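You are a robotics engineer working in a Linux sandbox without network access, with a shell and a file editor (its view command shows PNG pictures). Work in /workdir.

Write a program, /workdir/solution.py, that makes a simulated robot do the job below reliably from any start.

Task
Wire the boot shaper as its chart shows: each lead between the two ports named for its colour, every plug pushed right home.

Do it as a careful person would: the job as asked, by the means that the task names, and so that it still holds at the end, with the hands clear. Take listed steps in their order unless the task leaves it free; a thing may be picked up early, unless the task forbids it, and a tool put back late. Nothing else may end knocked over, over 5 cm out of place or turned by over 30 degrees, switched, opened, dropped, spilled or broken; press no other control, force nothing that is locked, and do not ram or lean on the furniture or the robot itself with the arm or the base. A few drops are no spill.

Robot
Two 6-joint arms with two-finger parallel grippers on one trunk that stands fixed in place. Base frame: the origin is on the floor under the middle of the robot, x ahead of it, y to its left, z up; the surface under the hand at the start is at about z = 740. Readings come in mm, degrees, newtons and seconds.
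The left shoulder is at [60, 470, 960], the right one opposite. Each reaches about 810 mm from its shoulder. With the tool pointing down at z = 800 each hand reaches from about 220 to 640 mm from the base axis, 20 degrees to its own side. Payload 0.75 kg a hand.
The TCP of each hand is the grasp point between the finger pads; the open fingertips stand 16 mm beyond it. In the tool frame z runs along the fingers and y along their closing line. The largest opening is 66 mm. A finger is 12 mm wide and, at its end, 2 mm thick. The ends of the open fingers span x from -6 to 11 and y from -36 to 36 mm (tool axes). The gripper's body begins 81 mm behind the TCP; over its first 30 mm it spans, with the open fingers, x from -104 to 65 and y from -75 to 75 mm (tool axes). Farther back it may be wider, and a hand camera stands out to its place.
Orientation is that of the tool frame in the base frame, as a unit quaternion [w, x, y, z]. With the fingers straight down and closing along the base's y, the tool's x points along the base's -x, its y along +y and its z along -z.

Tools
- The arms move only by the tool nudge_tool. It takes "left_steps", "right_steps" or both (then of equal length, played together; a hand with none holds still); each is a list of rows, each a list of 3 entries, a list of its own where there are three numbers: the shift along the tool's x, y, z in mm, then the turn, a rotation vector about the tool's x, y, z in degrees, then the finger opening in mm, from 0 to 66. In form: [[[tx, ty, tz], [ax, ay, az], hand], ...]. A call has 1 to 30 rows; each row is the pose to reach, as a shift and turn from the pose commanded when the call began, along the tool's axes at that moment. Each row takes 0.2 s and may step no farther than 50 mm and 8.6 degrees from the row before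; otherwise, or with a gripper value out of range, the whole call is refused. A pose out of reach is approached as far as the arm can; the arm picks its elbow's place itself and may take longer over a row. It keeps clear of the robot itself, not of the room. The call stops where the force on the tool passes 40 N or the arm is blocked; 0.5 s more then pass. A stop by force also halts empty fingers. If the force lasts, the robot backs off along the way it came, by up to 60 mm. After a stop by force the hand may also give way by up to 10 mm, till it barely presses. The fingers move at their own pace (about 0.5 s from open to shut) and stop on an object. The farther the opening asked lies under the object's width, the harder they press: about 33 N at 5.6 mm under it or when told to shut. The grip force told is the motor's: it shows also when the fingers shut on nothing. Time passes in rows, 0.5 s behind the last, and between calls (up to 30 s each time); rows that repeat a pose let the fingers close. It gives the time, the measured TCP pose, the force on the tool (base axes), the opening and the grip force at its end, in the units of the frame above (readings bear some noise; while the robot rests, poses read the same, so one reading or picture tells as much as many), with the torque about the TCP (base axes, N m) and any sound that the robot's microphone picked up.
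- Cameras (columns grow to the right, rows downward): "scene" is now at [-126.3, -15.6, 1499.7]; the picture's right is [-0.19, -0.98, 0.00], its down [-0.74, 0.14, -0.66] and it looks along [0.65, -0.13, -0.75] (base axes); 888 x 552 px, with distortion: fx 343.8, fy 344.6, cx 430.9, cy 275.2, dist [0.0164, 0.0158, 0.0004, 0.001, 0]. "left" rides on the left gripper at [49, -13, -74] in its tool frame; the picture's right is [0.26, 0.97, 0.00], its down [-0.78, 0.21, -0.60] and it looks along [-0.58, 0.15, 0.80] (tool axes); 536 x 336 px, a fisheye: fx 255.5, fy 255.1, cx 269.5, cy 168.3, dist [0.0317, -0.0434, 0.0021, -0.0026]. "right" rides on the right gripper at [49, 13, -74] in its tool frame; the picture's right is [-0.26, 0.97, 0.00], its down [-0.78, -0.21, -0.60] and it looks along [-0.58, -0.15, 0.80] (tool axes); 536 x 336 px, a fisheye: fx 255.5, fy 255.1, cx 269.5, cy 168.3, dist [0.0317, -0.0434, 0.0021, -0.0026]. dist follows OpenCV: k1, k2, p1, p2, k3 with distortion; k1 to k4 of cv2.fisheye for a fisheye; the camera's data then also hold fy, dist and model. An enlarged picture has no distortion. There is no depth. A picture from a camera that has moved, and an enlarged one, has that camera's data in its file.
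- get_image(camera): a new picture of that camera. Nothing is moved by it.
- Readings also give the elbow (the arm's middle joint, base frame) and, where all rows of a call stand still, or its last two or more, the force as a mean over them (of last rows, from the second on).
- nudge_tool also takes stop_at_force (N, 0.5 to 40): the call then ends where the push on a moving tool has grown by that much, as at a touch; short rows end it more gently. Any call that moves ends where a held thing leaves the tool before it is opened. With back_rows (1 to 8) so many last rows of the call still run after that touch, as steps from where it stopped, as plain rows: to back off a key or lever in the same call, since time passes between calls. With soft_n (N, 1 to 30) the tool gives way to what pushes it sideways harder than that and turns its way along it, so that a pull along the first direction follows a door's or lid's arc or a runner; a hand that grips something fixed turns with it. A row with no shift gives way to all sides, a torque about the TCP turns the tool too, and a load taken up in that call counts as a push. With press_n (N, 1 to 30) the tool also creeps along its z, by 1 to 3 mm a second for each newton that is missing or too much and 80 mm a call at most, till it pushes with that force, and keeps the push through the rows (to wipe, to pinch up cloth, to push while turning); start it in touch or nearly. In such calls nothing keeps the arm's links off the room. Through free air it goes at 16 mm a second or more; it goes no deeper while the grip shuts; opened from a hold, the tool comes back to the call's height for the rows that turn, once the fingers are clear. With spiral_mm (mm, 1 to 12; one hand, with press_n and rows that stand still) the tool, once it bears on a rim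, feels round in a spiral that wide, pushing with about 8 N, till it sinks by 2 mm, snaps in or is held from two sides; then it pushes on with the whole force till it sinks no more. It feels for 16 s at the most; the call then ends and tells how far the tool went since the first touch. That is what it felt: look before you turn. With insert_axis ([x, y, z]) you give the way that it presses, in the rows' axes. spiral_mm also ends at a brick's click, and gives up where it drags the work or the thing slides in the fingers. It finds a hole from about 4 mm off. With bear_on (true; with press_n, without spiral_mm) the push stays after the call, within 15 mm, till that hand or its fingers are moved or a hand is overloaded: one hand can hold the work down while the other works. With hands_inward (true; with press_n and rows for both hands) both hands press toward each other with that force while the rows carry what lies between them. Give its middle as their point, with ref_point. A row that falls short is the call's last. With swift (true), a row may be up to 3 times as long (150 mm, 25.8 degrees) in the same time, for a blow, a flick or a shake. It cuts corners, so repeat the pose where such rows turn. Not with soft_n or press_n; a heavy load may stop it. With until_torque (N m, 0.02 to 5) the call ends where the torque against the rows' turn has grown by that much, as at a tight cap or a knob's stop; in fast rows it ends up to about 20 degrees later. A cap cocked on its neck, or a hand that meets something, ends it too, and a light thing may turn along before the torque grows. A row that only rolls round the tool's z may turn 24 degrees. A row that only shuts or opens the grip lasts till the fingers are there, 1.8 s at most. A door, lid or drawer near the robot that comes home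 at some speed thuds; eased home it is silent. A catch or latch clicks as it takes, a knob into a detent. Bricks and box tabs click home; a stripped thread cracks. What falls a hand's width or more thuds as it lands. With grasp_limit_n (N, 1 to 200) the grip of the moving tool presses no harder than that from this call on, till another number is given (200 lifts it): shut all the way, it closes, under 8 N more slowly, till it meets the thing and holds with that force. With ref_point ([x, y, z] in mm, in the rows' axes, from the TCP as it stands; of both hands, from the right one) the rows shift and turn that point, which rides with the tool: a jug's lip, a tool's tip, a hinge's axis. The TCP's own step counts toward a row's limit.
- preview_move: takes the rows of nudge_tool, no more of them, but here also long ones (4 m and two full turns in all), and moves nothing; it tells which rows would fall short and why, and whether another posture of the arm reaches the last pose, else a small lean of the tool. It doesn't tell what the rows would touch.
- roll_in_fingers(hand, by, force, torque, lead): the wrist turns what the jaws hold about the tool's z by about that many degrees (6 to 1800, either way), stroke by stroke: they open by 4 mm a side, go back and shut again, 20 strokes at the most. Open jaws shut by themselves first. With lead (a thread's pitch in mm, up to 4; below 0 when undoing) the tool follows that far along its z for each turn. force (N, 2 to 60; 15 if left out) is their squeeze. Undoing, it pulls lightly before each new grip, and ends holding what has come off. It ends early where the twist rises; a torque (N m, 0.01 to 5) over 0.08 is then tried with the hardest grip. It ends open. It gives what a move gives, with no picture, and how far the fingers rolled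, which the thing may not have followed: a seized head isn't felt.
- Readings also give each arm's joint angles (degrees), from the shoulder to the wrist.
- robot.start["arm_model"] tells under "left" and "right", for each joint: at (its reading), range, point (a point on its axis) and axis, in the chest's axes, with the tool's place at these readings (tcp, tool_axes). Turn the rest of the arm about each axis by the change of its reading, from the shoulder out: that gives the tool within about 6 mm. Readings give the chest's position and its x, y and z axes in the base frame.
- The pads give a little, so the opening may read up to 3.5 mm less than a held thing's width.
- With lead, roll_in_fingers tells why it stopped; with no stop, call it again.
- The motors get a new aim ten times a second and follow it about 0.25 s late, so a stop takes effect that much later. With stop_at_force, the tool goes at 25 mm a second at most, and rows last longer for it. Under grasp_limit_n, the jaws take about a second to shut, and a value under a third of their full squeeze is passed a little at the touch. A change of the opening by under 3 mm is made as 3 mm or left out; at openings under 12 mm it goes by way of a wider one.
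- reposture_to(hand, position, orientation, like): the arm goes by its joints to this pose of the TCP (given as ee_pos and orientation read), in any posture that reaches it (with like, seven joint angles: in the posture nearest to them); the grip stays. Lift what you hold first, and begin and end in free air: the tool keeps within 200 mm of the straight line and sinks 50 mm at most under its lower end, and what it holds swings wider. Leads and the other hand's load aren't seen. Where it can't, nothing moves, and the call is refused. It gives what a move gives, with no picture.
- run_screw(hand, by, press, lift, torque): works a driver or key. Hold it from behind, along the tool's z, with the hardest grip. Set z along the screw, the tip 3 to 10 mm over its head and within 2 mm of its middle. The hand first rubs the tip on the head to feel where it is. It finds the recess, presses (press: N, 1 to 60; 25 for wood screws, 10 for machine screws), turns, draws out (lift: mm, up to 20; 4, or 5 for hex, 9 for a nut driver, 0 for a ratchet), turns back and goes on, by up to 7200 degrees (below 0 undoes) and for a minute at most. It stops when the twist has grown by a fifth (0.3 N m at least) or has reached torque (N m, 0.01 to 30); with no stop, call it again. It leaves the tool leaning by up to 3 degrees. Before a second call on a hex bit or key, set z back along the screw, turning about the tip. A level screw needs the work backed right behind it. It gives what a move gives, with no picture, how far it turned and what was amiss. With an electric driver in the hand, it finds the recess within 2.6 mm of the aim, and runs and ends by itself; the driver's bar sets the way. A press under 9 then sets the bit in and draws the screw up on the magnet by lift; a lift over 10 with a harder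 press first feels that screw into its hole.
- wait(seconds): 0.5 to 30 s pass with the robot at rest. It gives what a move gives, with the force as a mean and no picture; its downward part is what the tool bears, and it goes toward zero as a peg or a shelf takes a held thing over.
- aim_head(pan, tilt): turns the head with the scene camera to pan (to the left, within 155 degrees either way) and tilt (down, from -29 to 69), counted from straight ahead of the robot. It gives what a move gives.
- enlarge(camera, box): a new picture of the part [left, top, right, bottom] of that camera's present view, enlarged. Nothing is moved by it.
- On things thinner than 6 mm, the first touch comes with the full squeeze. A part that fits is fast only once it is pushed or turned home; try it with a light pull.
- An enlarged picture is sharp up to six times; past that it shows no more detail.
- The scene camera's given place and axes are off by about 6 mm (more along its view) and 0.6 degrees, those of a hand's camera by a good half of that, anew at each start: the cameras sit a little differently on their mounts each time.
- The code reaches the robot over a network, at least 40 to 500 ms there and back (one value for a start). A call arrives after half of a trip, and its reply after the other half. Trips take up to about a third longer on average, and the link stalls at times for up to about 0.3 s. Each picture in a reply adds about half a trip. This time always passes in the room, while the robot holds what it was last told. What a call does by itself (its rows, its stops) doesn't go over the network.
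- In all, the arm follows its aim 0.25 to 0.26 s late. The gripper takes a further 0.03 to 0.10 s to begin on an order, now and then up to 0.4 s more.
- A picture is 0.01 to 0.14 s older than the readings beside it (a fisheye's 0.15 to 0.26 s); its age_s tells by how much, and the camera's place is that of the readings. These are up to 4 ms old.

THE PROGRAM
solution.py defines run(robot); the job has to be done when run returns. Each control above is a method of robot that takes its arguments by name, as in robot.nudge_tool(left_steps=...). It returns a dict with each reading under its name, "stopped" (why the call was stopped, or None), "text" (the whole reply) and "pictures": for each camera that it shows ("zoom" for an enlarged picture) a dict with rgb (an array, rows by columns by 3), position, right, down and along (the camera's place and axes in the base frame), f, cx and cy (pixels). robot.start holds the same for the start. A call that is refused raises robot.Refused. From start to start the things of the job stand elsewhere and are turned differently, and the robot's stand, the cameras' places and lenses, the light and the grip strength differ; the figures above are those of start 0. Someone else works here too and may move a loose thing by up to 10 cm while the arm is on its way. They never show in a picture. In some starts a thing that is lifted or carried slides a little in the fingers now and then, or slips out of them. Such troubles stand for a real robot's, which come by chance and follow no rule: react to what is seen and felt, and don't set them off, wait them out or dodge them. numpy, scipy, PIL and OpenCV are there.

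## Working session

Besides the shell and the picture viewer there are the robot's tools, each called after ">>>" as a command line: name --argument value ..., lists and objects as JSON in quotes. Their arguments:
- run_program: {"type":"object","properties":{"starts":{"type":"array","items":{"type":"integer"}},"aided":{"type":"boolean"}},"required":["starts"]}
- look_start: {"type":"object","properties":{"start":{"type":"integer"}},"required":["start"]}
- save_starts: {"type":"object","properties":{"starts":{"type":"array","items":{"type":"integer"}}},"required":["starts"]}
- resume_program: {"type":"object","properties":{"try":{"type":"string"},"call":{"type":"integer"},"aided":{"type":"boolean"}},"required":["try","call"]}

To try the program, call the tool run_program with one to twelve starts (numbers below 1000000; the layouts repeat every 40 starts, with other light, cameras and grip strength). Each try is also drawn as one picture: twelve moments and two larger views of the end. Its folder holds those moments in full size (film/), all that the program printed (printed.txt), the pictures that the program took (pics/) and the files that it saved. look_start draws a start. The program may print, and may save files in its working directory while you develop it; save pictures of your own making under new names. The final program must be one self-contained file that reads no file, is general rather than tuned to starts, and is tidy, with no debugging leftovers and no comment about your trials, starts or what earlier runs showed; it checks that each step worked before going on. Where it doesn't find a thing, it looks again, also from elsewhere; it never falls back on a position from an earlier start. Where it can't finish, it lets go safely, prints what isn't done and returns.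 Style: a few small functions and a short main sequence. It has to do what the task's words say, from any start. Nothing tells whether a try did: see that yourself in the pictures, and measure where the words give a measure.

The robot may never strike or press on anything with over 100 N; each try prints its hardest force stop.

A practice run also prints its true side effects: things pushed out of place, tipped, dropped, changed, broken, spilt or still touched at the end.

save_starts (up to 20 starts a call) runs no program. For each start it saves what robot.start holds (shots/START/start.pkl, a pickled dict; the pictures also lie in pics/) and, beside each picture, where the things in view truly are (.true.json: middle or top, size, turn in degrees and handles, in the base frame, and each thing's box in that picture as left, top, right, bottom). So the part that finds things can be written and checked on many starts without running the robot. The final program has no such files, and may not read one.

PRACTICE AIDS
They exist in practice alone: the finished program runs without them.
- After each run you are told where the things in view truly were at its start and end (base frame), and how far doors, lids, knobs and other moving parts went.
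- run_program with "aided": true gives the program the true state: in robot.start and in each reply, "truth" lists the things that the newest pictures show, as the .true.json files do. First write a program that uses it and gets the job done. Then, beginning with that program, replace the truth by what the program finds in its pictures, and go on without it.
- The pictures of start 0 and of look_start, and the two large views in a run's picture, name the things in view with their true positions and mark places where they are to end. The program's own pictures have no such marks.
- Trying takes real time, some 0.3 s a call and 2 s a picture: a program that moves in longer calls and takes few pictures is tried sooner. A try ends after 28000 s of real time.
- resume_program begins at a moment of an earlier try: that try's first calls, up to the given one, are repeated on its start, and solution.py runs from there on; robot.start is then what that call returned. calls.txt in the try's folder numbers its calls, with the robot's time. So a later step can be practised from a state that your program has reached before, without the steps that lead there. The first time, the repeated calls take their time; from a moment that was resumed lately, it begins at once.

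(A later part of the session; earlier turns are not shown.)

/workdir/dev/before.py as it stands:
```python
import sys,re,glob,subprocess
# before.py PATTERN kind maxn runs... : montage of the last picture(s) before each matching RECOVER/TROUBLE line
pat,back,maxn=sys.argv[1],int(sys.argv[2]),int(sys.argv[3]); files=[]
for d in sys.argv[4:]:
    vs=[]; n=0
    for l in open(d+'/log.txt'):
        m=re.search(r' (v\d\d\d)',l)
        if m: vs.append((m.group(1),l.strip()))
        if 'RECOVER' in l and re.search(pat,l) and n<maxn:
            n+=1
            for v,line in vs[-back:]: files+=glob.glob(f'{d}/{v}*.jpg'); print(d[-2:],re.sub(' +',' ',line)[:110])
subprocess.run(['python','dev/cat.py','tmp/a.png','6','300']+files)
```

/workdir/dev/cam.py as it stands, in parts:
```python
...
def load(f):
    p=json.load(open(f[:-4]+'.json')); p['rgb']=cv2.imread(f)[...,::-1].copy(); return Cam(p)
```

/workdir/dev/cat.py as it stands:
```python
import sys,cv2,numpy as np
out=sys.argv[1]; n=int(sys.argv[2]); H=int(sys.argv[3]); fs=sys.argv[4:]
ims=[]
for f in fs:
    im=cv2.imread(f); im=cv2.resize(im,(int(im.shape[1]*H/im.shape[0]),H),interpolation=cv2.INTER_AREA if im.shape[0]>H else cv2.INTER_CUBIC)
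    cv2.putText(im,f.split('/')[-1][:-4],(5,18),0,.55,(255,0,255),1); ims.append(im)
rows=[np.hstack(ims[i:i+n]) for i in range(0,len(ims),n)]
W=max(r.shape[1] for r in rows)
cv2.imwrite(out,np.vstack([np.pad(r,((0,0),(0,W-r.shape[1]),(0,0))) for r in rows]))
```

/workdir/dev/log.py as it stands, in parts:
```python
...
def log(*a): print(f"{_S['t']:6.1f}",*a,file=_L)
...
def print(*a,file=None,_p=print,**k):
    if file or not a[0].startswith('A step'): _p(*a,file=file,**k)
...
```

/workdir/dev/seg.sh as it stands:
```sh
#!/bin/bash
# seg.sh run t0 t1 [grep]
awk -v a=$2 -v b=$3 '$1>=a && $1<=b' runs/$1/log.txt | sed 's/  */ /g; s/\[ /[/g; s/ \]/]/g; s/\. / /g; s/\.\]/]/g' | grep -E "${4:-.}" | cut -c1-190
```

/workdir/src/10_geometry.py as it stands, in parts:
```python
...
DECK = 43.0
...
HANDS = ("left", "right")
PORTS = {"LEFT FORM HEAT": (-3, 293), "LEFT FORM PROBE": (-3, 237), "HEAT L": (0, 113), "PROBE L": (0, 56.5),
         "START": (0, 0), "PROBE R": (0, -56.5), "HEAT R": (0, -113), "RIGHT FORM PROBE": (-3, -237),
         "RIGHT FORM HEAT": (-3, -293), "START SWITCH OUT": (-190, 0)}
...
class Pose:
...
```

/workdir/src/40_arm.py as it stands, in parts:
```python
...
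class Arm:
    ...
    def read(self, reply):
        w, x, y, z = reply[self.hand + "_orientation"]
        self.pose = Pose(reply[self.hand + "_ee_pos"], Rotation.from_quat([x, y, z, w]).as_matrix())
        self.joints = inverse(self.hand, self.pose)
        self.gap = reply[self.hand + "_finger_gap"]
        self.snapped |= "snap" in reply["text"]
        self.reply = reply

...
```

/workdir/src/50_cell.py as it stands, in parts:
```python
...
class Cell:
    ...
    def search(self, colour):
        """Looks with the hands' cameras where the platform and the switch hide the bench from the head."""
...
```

View /workdir/tmp/a.png

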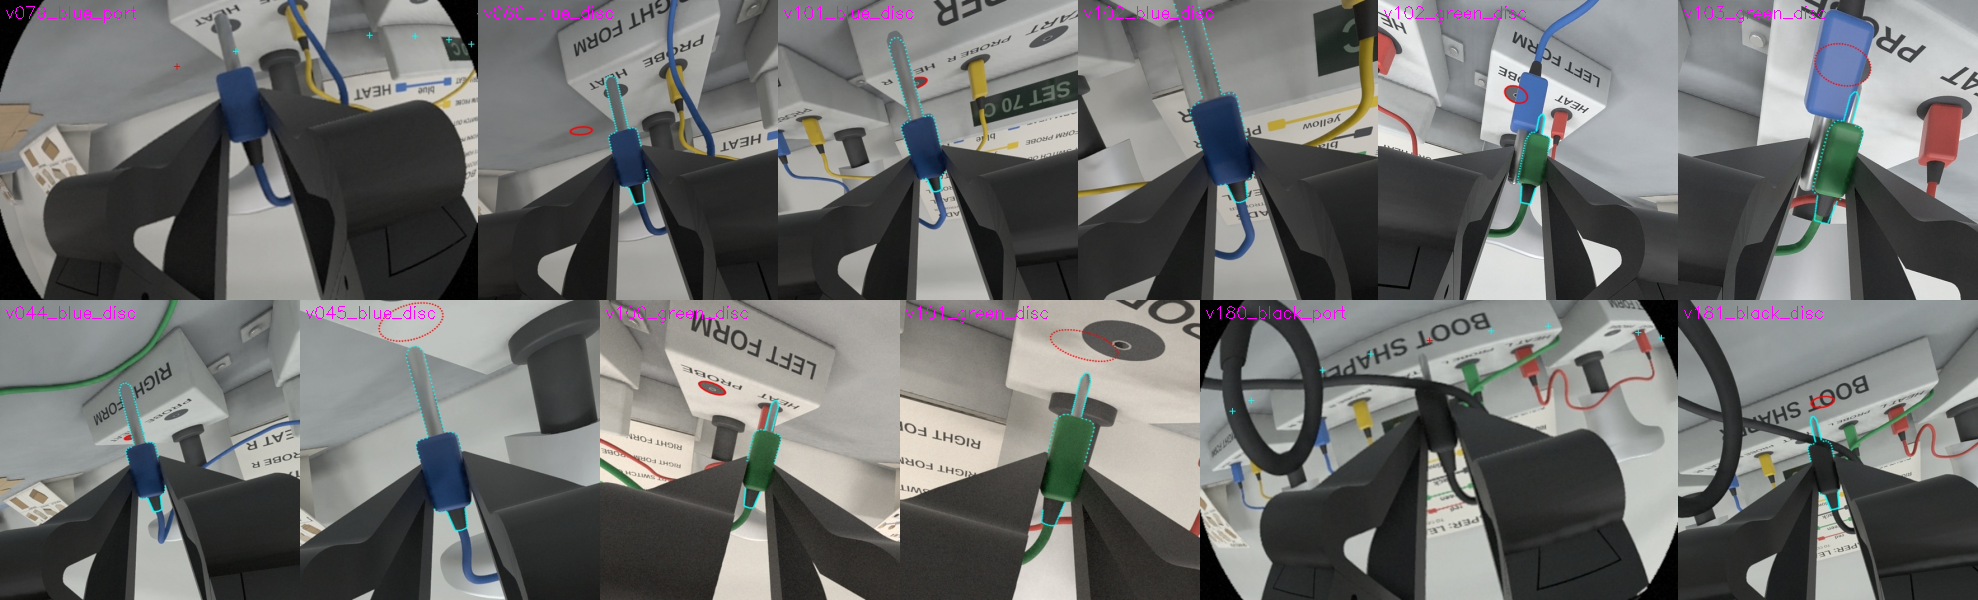

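```bash
cd /workdir && cat > dev/piv.py <<'E'
import sys,re
for d in sys.argv[1:]:
    L=[re.sub(' +',' ',l.strip()).replace('[ ','[') for l in open(d+'/log.txt')]; downs=[]; plan=''
    for l in L:
        p=l.split()
        if len(p)<2: continue
        if p[1]=='PLAN': plan=re.search(r't\d\d',l).group(0)+(' P' if re.search(r'-> \(',l) else ' D'); downs=[]
        if p[1]=='SURVEY': col=p[3][:3]
        if p[1]=='sight': sp=re.search(r' p(-?\d+)',l).group(1)
        if p[1]=='down':
            v=[[float(x) for x in m.split()] for m in re.findall(r'\[([-\d. ]+)\]',l)]
            downs.append(f"z{v[0][2]:.0f} e{v[1][2]:.0f} F{float(re.search(r'F .*, (.*)]',l).group(1)):.0f} dt{re.search(r'dt (...)',l).group(1)}")
        if p[1]=='held' and (len(downs)>1)==('-d' not in d): print(d[-2:],p[0],col,plan,'p'+sp,' | '.join(downs),re.search(r'pad .* tilt \d+',l).group(0),p[-1])
E
python dev/piv.py runs/025_* | sort -k4,5 | cut -c1-140
```

```text
t9 1252.7 bla t55 D p-26 z762 e-15 F8 dt8.4 | z762 e6 F16 dt4.6 pad [0.1 2.1 -7.3] tilt 66 15.8
18 117.2 red t72 P p-8 z756 e-2 F4 dt3.9 | z756 e-0 F6 dt4.3 pad [-4.9 0.7 0.8] tilt 54 13.8
18 268.9 blu t72 P p-3 z757 e1 F7 dt3.9 | z756 e-0 F3 dt4.3 pad [-1.9 -0.7 1. ] tilt 63 13.8
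22 302.3 blu t72 P p-7 z756 e1 F8 dt3.9 | z756 e-0 F5 dt4.3 pad [-4.2 -0. 0.9] tilt 61 13.9
t0 1008.6 bla t72 P p7 z758 e-10 F9 dt8.2 | z756 e0 F8 dt5.7 pad [-3.8 2.4 2.5] tilt 53 11.2
t0 135.2 red t72 P p-18 z756 e2 F11 dt4.8 | z755 e-1 F14 dt7.2 pad [-1.7 1.6 0.3] tilt 60 13.8
t0 388.8 gre t72 P p-27 z753 e-3 F11 dt6.3 | z748 e-8 F11 dt8.8 pad [-3.5 0.1 1.2] tilt 54 11.2
t9 1171.0 bla t72 P p-9 z756 e1 F7 dt4.5 | z764 e8 F21 dt4.6 pad [-2.6 -0.8 2.6] tilt 61 11.4
t9 129.1 red t72 P p-13 z751 e-2 F11 dt5.6 | z748 e-8 F10 dt7.5 pad [-5.1 1.9 -2.1] tilt 56 13.9
t9 285.2 blu t72 P p-1 z760 e-0 F11 dt6.3 | z764 e8 F16 dt4.7 pad [-1.5 -1. 0.7] tilt 66 13.9
12 137.4 red t90 P p-1 z756 e-2 F15 dt6.1 | z757 e1 F10 dt5.0 pad [-3.8 0.1 -3. ] tilt 71 13.8
12 154.2 red t90 P p-1 z756 e-2 F15 dt6.1 | z757 e1 F10 dt5.0 | z757 e1 F8 dt5.0 pad [-3.6 0. -3. ] tilt 71 13.8
12 425.0 yel t90 P p1 z757 e-2 F17 dt6.2 | z751 e-5 F8 dt7.0 pad [-1.4 -0.7 0.1] tilt 60 11.2
12 519.5 bla t90 P p-33 z762 e-14 F14 dt9.6 | z756 e-1 F7 dt5.5 pad [-6.4 -0.9 1.8] tilt 51 11.2
12 731.5 blu t90 P p1 z758 e-0 F9 dt4.6 | z758 e2 F6 dt5.1 pad [-11.3 0.1 -2.1] tilt 71 13.8
12 748.6 blu t90 P p1 z758 e-0 F9 dt4.6 | z758 e2 F6 dt5.1 | z758 e2 F7 dt5.1 pad [-11. 0.3 -1.9] tilt 73 13.8
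18 1071.6 bla t90 P p-0 z757 e-2 F16 dt5.1 | z759 e2 F11 dt4.1 pad [-3.3 1.3 -0. ] tilt 68 11.3
18 846.0 gre t90 P p4 z759 e-2 F3 dt3.9 | z757 e1 F13 dt5.7 pad [-5.1 1. 1.7] tilt 53 11.3
22 162.1 red t90 P p0 z756 e-1 F14 dt5.0 | z754 e-3 F8 dt5.4 pad [-6.6 2.1 -2. ] tilt 75 13.9
22 177.5 red t90 P p0 z756 e-1 F14 dt5.0 | z754 e-3 F8 dt5.4 | z754 e-3 F8 dt5.5 pad [-6.8 2.2 -2.1] tilt 74 13.9
22 440.5 blu t90 P p-1 z805 e3 F7 dt4.3 | z757 e1 F13 dt5.5 pad [-8.3 0.1 2.4] tilt 52 13.9
31 571.3 bla t90 P p-27 z754 e-3 F9 dt4.9 | z751 e-5 F5 dt5.2 pad [-6.1 -0.2 1.3] tilt 72 11.4
31 586.7 bla t90 P p-27 z754 e-3 F9 dt4.9 | z751 e-5 F5 dt5.2 | z751 e-5 F5 dt5.3 pad [-6.3 0.1 1.7] tilt 71 11.3
36 285.0 yel t90 P p2 z764 e-1 F9 dt4.2 | z757 e0 F6 dt4.6 pad [-10.1 0.5 1.6] tilt 45 11.3
36 492.3 yel t90 P p-2 z760 e-17 F14 dt8.3 | z756 e0 F8 dt3.9 pad [-9.7 0.8 -6.8] tilt 71 13.9
36 506.0 yel t90 P p-2 z760 e-17 F14 dt8.3 | z756 e0 F8 dt3.9 | z757 e0 F7 dt4.0 pad [-9.7 1. -6.9] tilt 71 13.9
36 688.5 gre t90 P p0 z758 e-4 F3 dt5.0 | z755 e-1 F7 dt5.3 pad [-2. -0.1 -0.6] tilt 59 11.3
t0 543.3 gre t90 P p-22 z759 e-5 F3 dt6.3 | z758 e2 F7 dt5.4 pad [-12.4 2. -6.8] tilt 59 11.2
t0 806.1 blu t90 P p-5 z755 e-0 F12 dt6.4 | z751 e-6 F12 dt8.3 pad [-8.7 -0.2 -0.5] tilt 80 13.8
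t0 826.8 blu t90 P p-5 z755 e-0 F12 dt6.4 | z751 e-6 F12 dt8.3 | z750 e-6 F13 dt8.2 pad [-8.7 -0.7 2.4] tilt 67 13.8
t5 1013.2 bla t90 P p0 z756 e-1 F8 dt3.8 | z757 e1 F9 dt4.2 pad [-0.9 0.6 -0.6] tilt 67 11.3
t5 1094.4 gre t90 P p-23 z756 e-6 F6 dt5.0 | z758 e2 F8 dt4.2 pad [-3. 0.2 -5.1] tilt 66 11.3
t5 176.3 red t90 P p-2 z759 e1 F4 dt3.8 | z755 e-2 F10 dt5.3 pad [-6.1 -1.8 -0.2] tilt 65 13.9
t5 318.7 blu t90 P p-16 z763 e2 F7 dt3.8 | z756 e0 F9 dt5.3 pad [-8.3 -0.2 2.4] tilt 59 13.9
t5 47.9 red t90 P p-0 z756 e-1 F8 dt3.8 | z758 e1 F14 dt4.2 pad [-6. 0.2 -0.3] tilt 71 13.9
t5 600.7 gre t90 P p11 z756 e-3 F9 dt5.0 | z758 e2 F9 dt4.3 pad [-7.2 -0.2 0.2] tilt 71 11.3
t5 614.9 gre t90 P p11 z756 e-3 F9 dt5.0 | z758 e2 F9 dt4.3 | z758 e2 F6 dt4.2 pad [-7.1 -0.2 -0. ] tilt 72 11.3
t5 62.0 red t90 P p-0 z756 e-1 F8 dt3.8 | z758 e1 F14 dt4.2 | z758 e1 F14 dt4.2 pad [-5.9 0.1 -0.4] tilt 71 13.9
t5 893.2 gre t90 P p-1 z807 e-18 F10 dt9.7 | z758 e2 F8 dt4.2 pad [12.1 -0.3 -1.6] tilt 20 11.3
t5 907.3 gre t90 P p-1 z807 e-18 F10 dt9.7 | z758 e2 F8 dt4.2 | z758 e2 F10 dt4.2 pad [12.1 -0.3 -1.7] tilt 19 11.3
t9 1080.7 bla t90 P p-0 z756 e-0 F12 dt4.4 | z757 e1 F13 dt4.6 pad [-2.6 -0.2 1.1] tilt 68 11.4
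t9 435.7 yel t90 P p-0 z767 e2 F16 dt4.8 | z764 e8 F3 dt3.1 pad [-7.1 -0.7 2.2] tilt 49 11.4
t9 704.1 gre t90 P p-3 z756 e-1 F3 dt4.3 | z747 e-9 F8 dt7.9 pad [-6.9 1.6 0.6] tilt 66 11.2
```

```bash
cd /workdir && dev/seg.sh 025_start18 330 376 | sed -E 's/ disc d \[[^]]*\]//' | cut -c1-150; dev/seg.sh 025_start5 390 420 | sed -E 's/ disc d \[[^]]*\]//' | cut -c1-150;  python dev/before.py "held up: stopped in row [356]" 2 2 runs/025_start18 runs/025_start36 runs/025_start5 >/dev/null
```

```text
 330.7 held v053 True pad [-2.4 -0.1 3.5] tilt 54 rot [-1 1 -1] [100 99 99] gap 11.5
 338.7 port v054 RIGHT FORM PROBE off [-8.8 -50.2 -4.3] -50:3.67 8:2.85 9:2.84
 338.7 look v055 pad [-2.9 -1.6 3.9] tilt 55 rot [-1 0 -1] [100 100 100] 71 tip [-85.2 76.1] gap 63.5 lean [1 4] tz []
 342.8 look v056 pad [-2.4 -1 3.5] tilt 55 rot [-1 0 -1] [100 100 100] 74 tip [-13.4 2] gap 24.9 lean [-1 -1] tz [(822, 1)]
 344.9 ! stopped in row 6 (right hand): F passed its limit at 40 N 
 347.0 move 5 [507.2 -233.9 831.6] err [-10 5.9 -9] rot [0.6 1.7 1.3] sag [-0.4 -1.3 -0.2 -0.7 -0.1 0.4] touch
 347.0 RECOVER Trouble('the right arm was held up: stopped in row 6 (right hand): the force on the tool passed its limit at 40 N (the readings are fro
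 360.5 move 2 [269.9 -26.7 776.1] err [5.9 -2.6 1.3] rot [-0.3 -1 0.1] sag [-0.1 -0.2 -0.4 0.3 0.1 0.1] 
 361.8 grip 0 4 -> 12.2 4.7 [269.9 -26.2 775.8]
 366.2 down [265.3 -24 755.9] err [1.3 0.1 -0.9] F [-4.4, -5.2, 4.7] dt 4.4 g 12.2
 367.4 grip 25 200 -> 24.8 0.1 [266.9 -23.9 756.2]
 369.4 TROUBLE Trouble('the right arm was held up: stopped in row 6 (right hand): the force on the tool passed its limit at 40 N (the readings are fro
 393.0 port v057 RIGHT FORM PROBE off [6.1 -55.9 1.6] -56:3.56 -0:2.72 1:2.71
 393.0 look v058 pad [-4.3 -0.6 5.5] tilt 54 rot [-1 1 1] [100 99 100] 73 tip [-94 83.2] gap 61.2 lean [-1 -1] tz []
 397.0 look v059 pad [-4.5 -0.5 4.4] tilt 54 rot [-1 1 1] [100 100 100] 75 tip [-9.2 2.3] gap 28.6 lean [1 0] tz [(825, 2)]
 398.9 move 3 [519 -186.5 838.4] err [-2.6 3.8 10.5] rot [0.5 -0.8 0.1] sag [-0.8 -0.3 -0.6 -0.8 -0.1 0.3] 
 398.9 look v060 pad [-3 -0.9 4.1] tilt 64 rot [-2 -9 2] [100 90 100] 74 tip [-8 3.2] gap 29.0 lean [9 0] tz [(826, 14)]
 400.8 move 3 [521.2 -186.3 834.7] err [0 3.9 9.7] rot [0.3 -1.3 0.2] sag [-1.1 0.2 -0.6 -0.7 -0.7 0.3] 
 400.8 look v061 pad [-1 -0.8 2] tilt 69 rot [-2 -14 3] [84 95 98] 72 tip [-4.2 3.5] gap 28.5 lean [4 0] tz [(826, 14)]
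 402.3 ! stopped in row 3 (right hand): F passed its limit at 44 N 
 403.7 RECOVER Trouble('the right arm was held up: stopped in row 3 (right hand): the force on the tool passed its limit at 44 N (the readings are fro
 416.7 move 2 [279.4 -222.3 775.1] err [7.6 -2.9 0.3] rot [0.4 -0.9 -1] sag [-0.4 0.1 0.3 -0.4 -0.3 0.1] 
 417.9 grip 0 4 -> 12.0 5.5 [279 -222.8 774.6]
```

View /workdir/tmp/a.png

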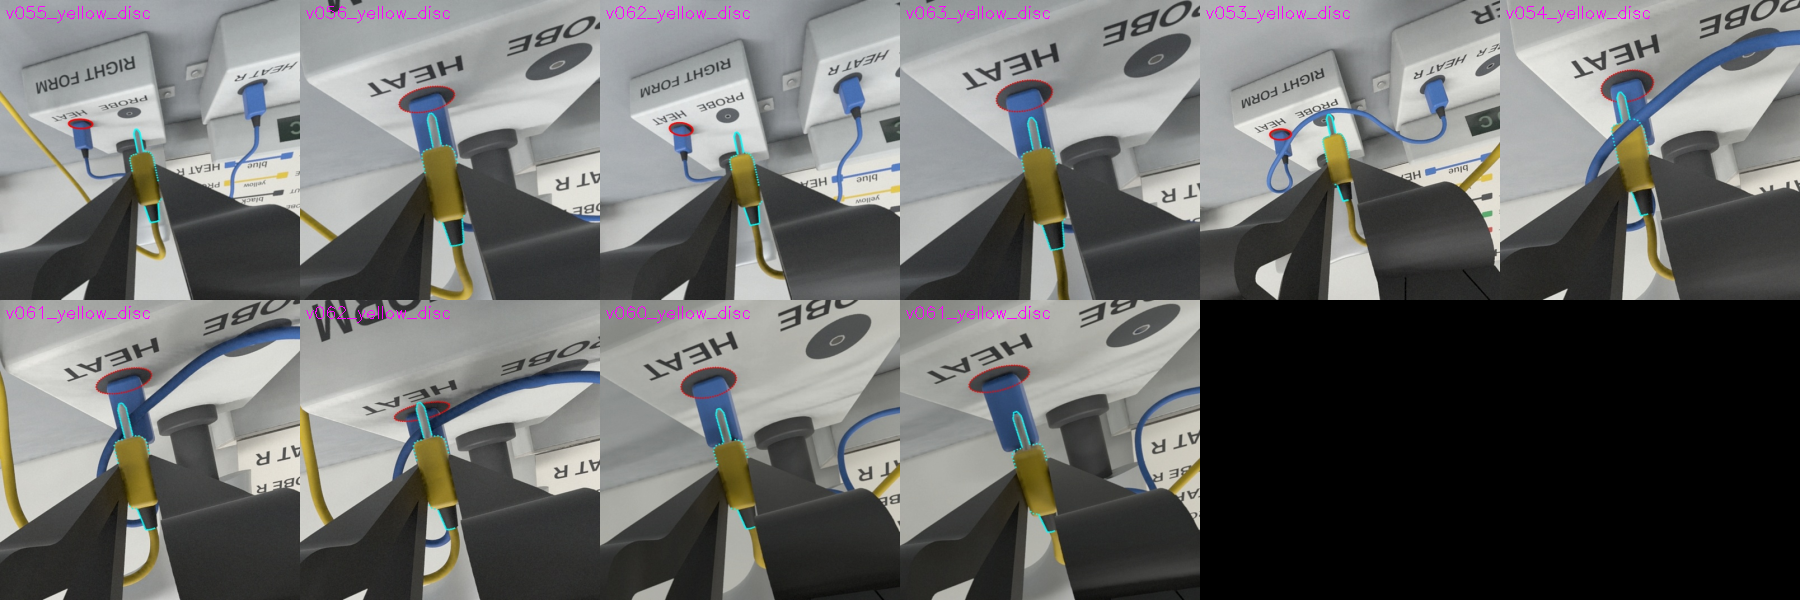

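```bash
cd /workdir && cat > dev/t32.py <<'E'
exec(open('dev/viz.py').read())
import re
rows=[]
for d in sorted(glob.glob('runs/02[345]_*')):
    port=None
    for l in open(d+'/log.txt'):
        p=l.split()
        if len(p)<3: continue
        if p[1]=='PLAN': hand=p[2]
        if p[1]=='port':
            pv=p[2]; ex=pickle.load(open(glob.glob(f'{d}/{pv}*.vw')[0],'rb'))[2]; port=Pose(ex[0],ex[1])((*PORTS[ex[2]],DECK)); off=np.array([float(x) for x in re.search(r'off \[(.*?)\]',l).group(1).split()]); looks=[]
        if p[1]=='look' and port is not None: looks.append(p[2])
        if p[1]=='ENTERED':
            disc=pickle.load(open(glob.glob(f'{d}/{looks[-1]}*.vw')[0],'rb'))[1][-1][4]
            rows.append((d,pv,hand,ex[2],off,disc-port))
for h in HANDS:
    R=[r for r in rows if r[2]==h and abs(r[5][1])<30]; A=np.array([r[4] for r in R]); B=np.array([r[5] for r in R])
    print(h,len(R),'far mean',A.mean(0),'sd',A.std(0),'max',np.abs(A).max(0),'| near mean',B.mean(0),'sd',B.std(0),'min',B.min(0),'max',B.max(0))
for r in rows:
    if abs(r[5][1])>12 or abs(r[4][1])>17: print(r)
pickle.dump(rows,open('tmp/ports.pkl','wb'))
E
python dev/t32.py
```

```text
left 85 far mean [ 1.75 -0.86  2.5 ] sd [ 8.7  10.67  5.43] max [34.4 31.4 14. ] | near mean [-1.19 -1.21  3.89] sd [7.39 8.98 3.03] min [-26.6  -29.72  -1.87] max [12.4  15.62 11.23]
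right 67 far mean [1.08 4.43 0.28] sd [10.06 12.26  5.76] max [30.  25.8 22.1] | near mean [-3.72  4.52  2.35] sd [9.43 9.39 3.67] min [-23.82  -9.12  -3.25] max [23.5  22.02 15.13]
('runs/023_start0', 'v054', 'right', 'PROBE L', array([-11.2,  22.1,   2.4]), array([-12.82,  15.97,   2.22]))
('runs/023_start0', 'v072', 'right', 'RIGHT FORM HEAT', array([-12.7,  19.4,  -0.3]), array([-7.19, 15.87, -2.37]))
('runs/023_start0', 'v084', 'right', 'HEAT R', array([-7.8, 23.7, -1.2]), array([-10.44,  16.03,  -0.65]))
('runs/023_start0', 'v096', 'right', 'RIGHT FORM PROBE', array([-4.3, 22.6, -4.8]), array([-12.17,  14.29,  -3.25]))
('runs/023_start0', 'v163', 'left', 'START SWITCH OUT', array([-12. ,  -6.8,  -1.8]), array([-10.02, -17.35,   0.22]))
('runs/023_start0', 'v173', 'left', 'START', array([ -3.3, -18.4,   5.4]), array([ -5.77, -16.49,   6.44]))
('runs/023_start0', 'v245', 'left', 'LEFT FORM PROBE', array([  0.4, -17.9,   3.8]), array([ -3.99, -21.52,   6.3 ]))
('runs/023_start18', 'v097', 'left', 'PROBE L', array([ 9.8, 15.8,  3.1]), array([ 1.72, 15.22,  4.24]))
('runs/023_start31', 'v030', 'right', 'RIGHT FORM HEAT', array([13.2, 25.8, -8.6]), array([-7.32, 22.02, -0.76]))
('runs/023_start31', 'v058', 'right', 'RIGHT FORM PROBE', array([-10.1,  23.3,   2.7]), array([-11.87,  21.47,   0.6 ]))
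('runs/023_start31', 'v089', 'right', 'PROBE L', array([-12.5,  21.4,   1.9]), array([-15.61,  17.35,   1.21]))
('runs/023_start31', 'v165', 'right', 'PROBE R', array([-1.8, 19.1,  0. ]), array([-12.48,  15.41,   1.99]))
('runs/023_start31', 'v197', 'right', 'START', array([-5. , 18.1,  4.9]), array([-11.03,  13.44,   3.25]))
('runs/023_start31', 'v217', 'right', 'START', array([-4.2, 16.3,  0.9]), array([-22.45,  15.92,   3.84]))
('runs/023_start31', 'v233', 'right', 'HEAT R', array([-4.9, 19.8,  0.6]), array([-12.9 ,  14.32,   0.87]))
('runs/023_start7', 'v049', 'left', 'HEAT R', array([ 5. , 13.9, -1.2]), array([-0.42, 12.08, -0.86]))
('runs/023_start7', 'v082', 'left', 'PROBE L', array([-0.5, 17.4,  2.6]), array([-0.16, 11.96,  2.26]))
('runs/024_start0', 'v032', 'right', 'PROBE L', array([-14.3,  21.4,  -3.7]), array([-14.38,  16.3 ,  -1.15]))
('runs/025_start0', 'v028', 'right', 'RIGHT FORM PROBE', array([ 9.3, 19.4, -3.7]), array([-4.14, 21.16, -1.39]))
('runs/025_start0', 'v040', 'right', 'PROBE R', array([-6.2, 18.7, -0.8]), array([-12.94,  15.16,   0.39]))
('runs/025_start0', 'v055', 'right', 'PROBE L', array([-18.3,  24.1,   0.5]), array([-20.6 ,  17.13,   0.66]))
('runs/025_start0', 'v068', 'left', 'LEFT FORM PROBE', array([ -3.2, -24.4,   5.6]), array([ -8.05, -22.53,   6.01]))
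('runs/025_start0', 'v107', 'right', 'HEAT R', array([-8.1, 22.4, -1.6]), array([-14.17,  15.6 ,   0.53]))
('runs/025_start12', 'v052', 'right', 'PROBE R', array([ 0.7, 45.5, -5.4]), array([-2.45, 49.29, -0.07]))
('runs/025_start18', 'v019', 'left', 'HEAT L', array([ 7.7, 19.4,  2.3]), array([ 3.08, 15.62,  4.21]))
('runs/025_start31', 'v031', 'right', 'RIGHT FORM HEAT', array([ 1.6, 25. , -3.4]), array([-7.57, 21.94,  0.16]))
('runs/025_start31', 'v056', 'right', 'RIGHT FORM PROBE', array([-7.7, 22.5, -0.3]), array([-14.4 ,  21.67,   0.74]))
('runs/025_start31', 'v068', 'right', 'PROBE R', array([-2.5, 15.5,  4.2]), array([-9.08, 16.11,  3.3 ]))
('runs/025_start36', 'v007', 'left', 'LEFT FORM HEAT', array([ -1.3, -18.5,  -4.6]), array([-12.91, -20.48,   1.24]))
('runs/025_start9', 'v007', 'left', 'LEFT FORM HEAT', array([-15.1, -31.4,  14. ]), array([ -5.27, -29.72,   7.89]))
('runs/025_start9', 'v019', 'left', 'HEAT L', array([ -4.8, -22.2,  12.3]), array([-13.3 , -16.23,  11.23]))
('runs/025_start9', 'v106', 'left', 'LEFT FORM PROBE', array([ 32.9, -20. , -11.9]), array([  4.16, -14.16,   9.48]))
```

```bash
cd /workdir && ls && wc -l src/*
```

```text
build.sh
dev
mk.sh
mont.py
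pics
runs
shots
solution.py
src
start0
stats.py
tmp
   99 src/10_geometry.py
  159 src/20_fit.py
  163 src/30_seeing.py
  187 src/40_arm.py
  186 src/50_cell.py
  240 src/60_plan.py
  207 src/70_act.py
   92 src/90_main.py
 1333 total
```

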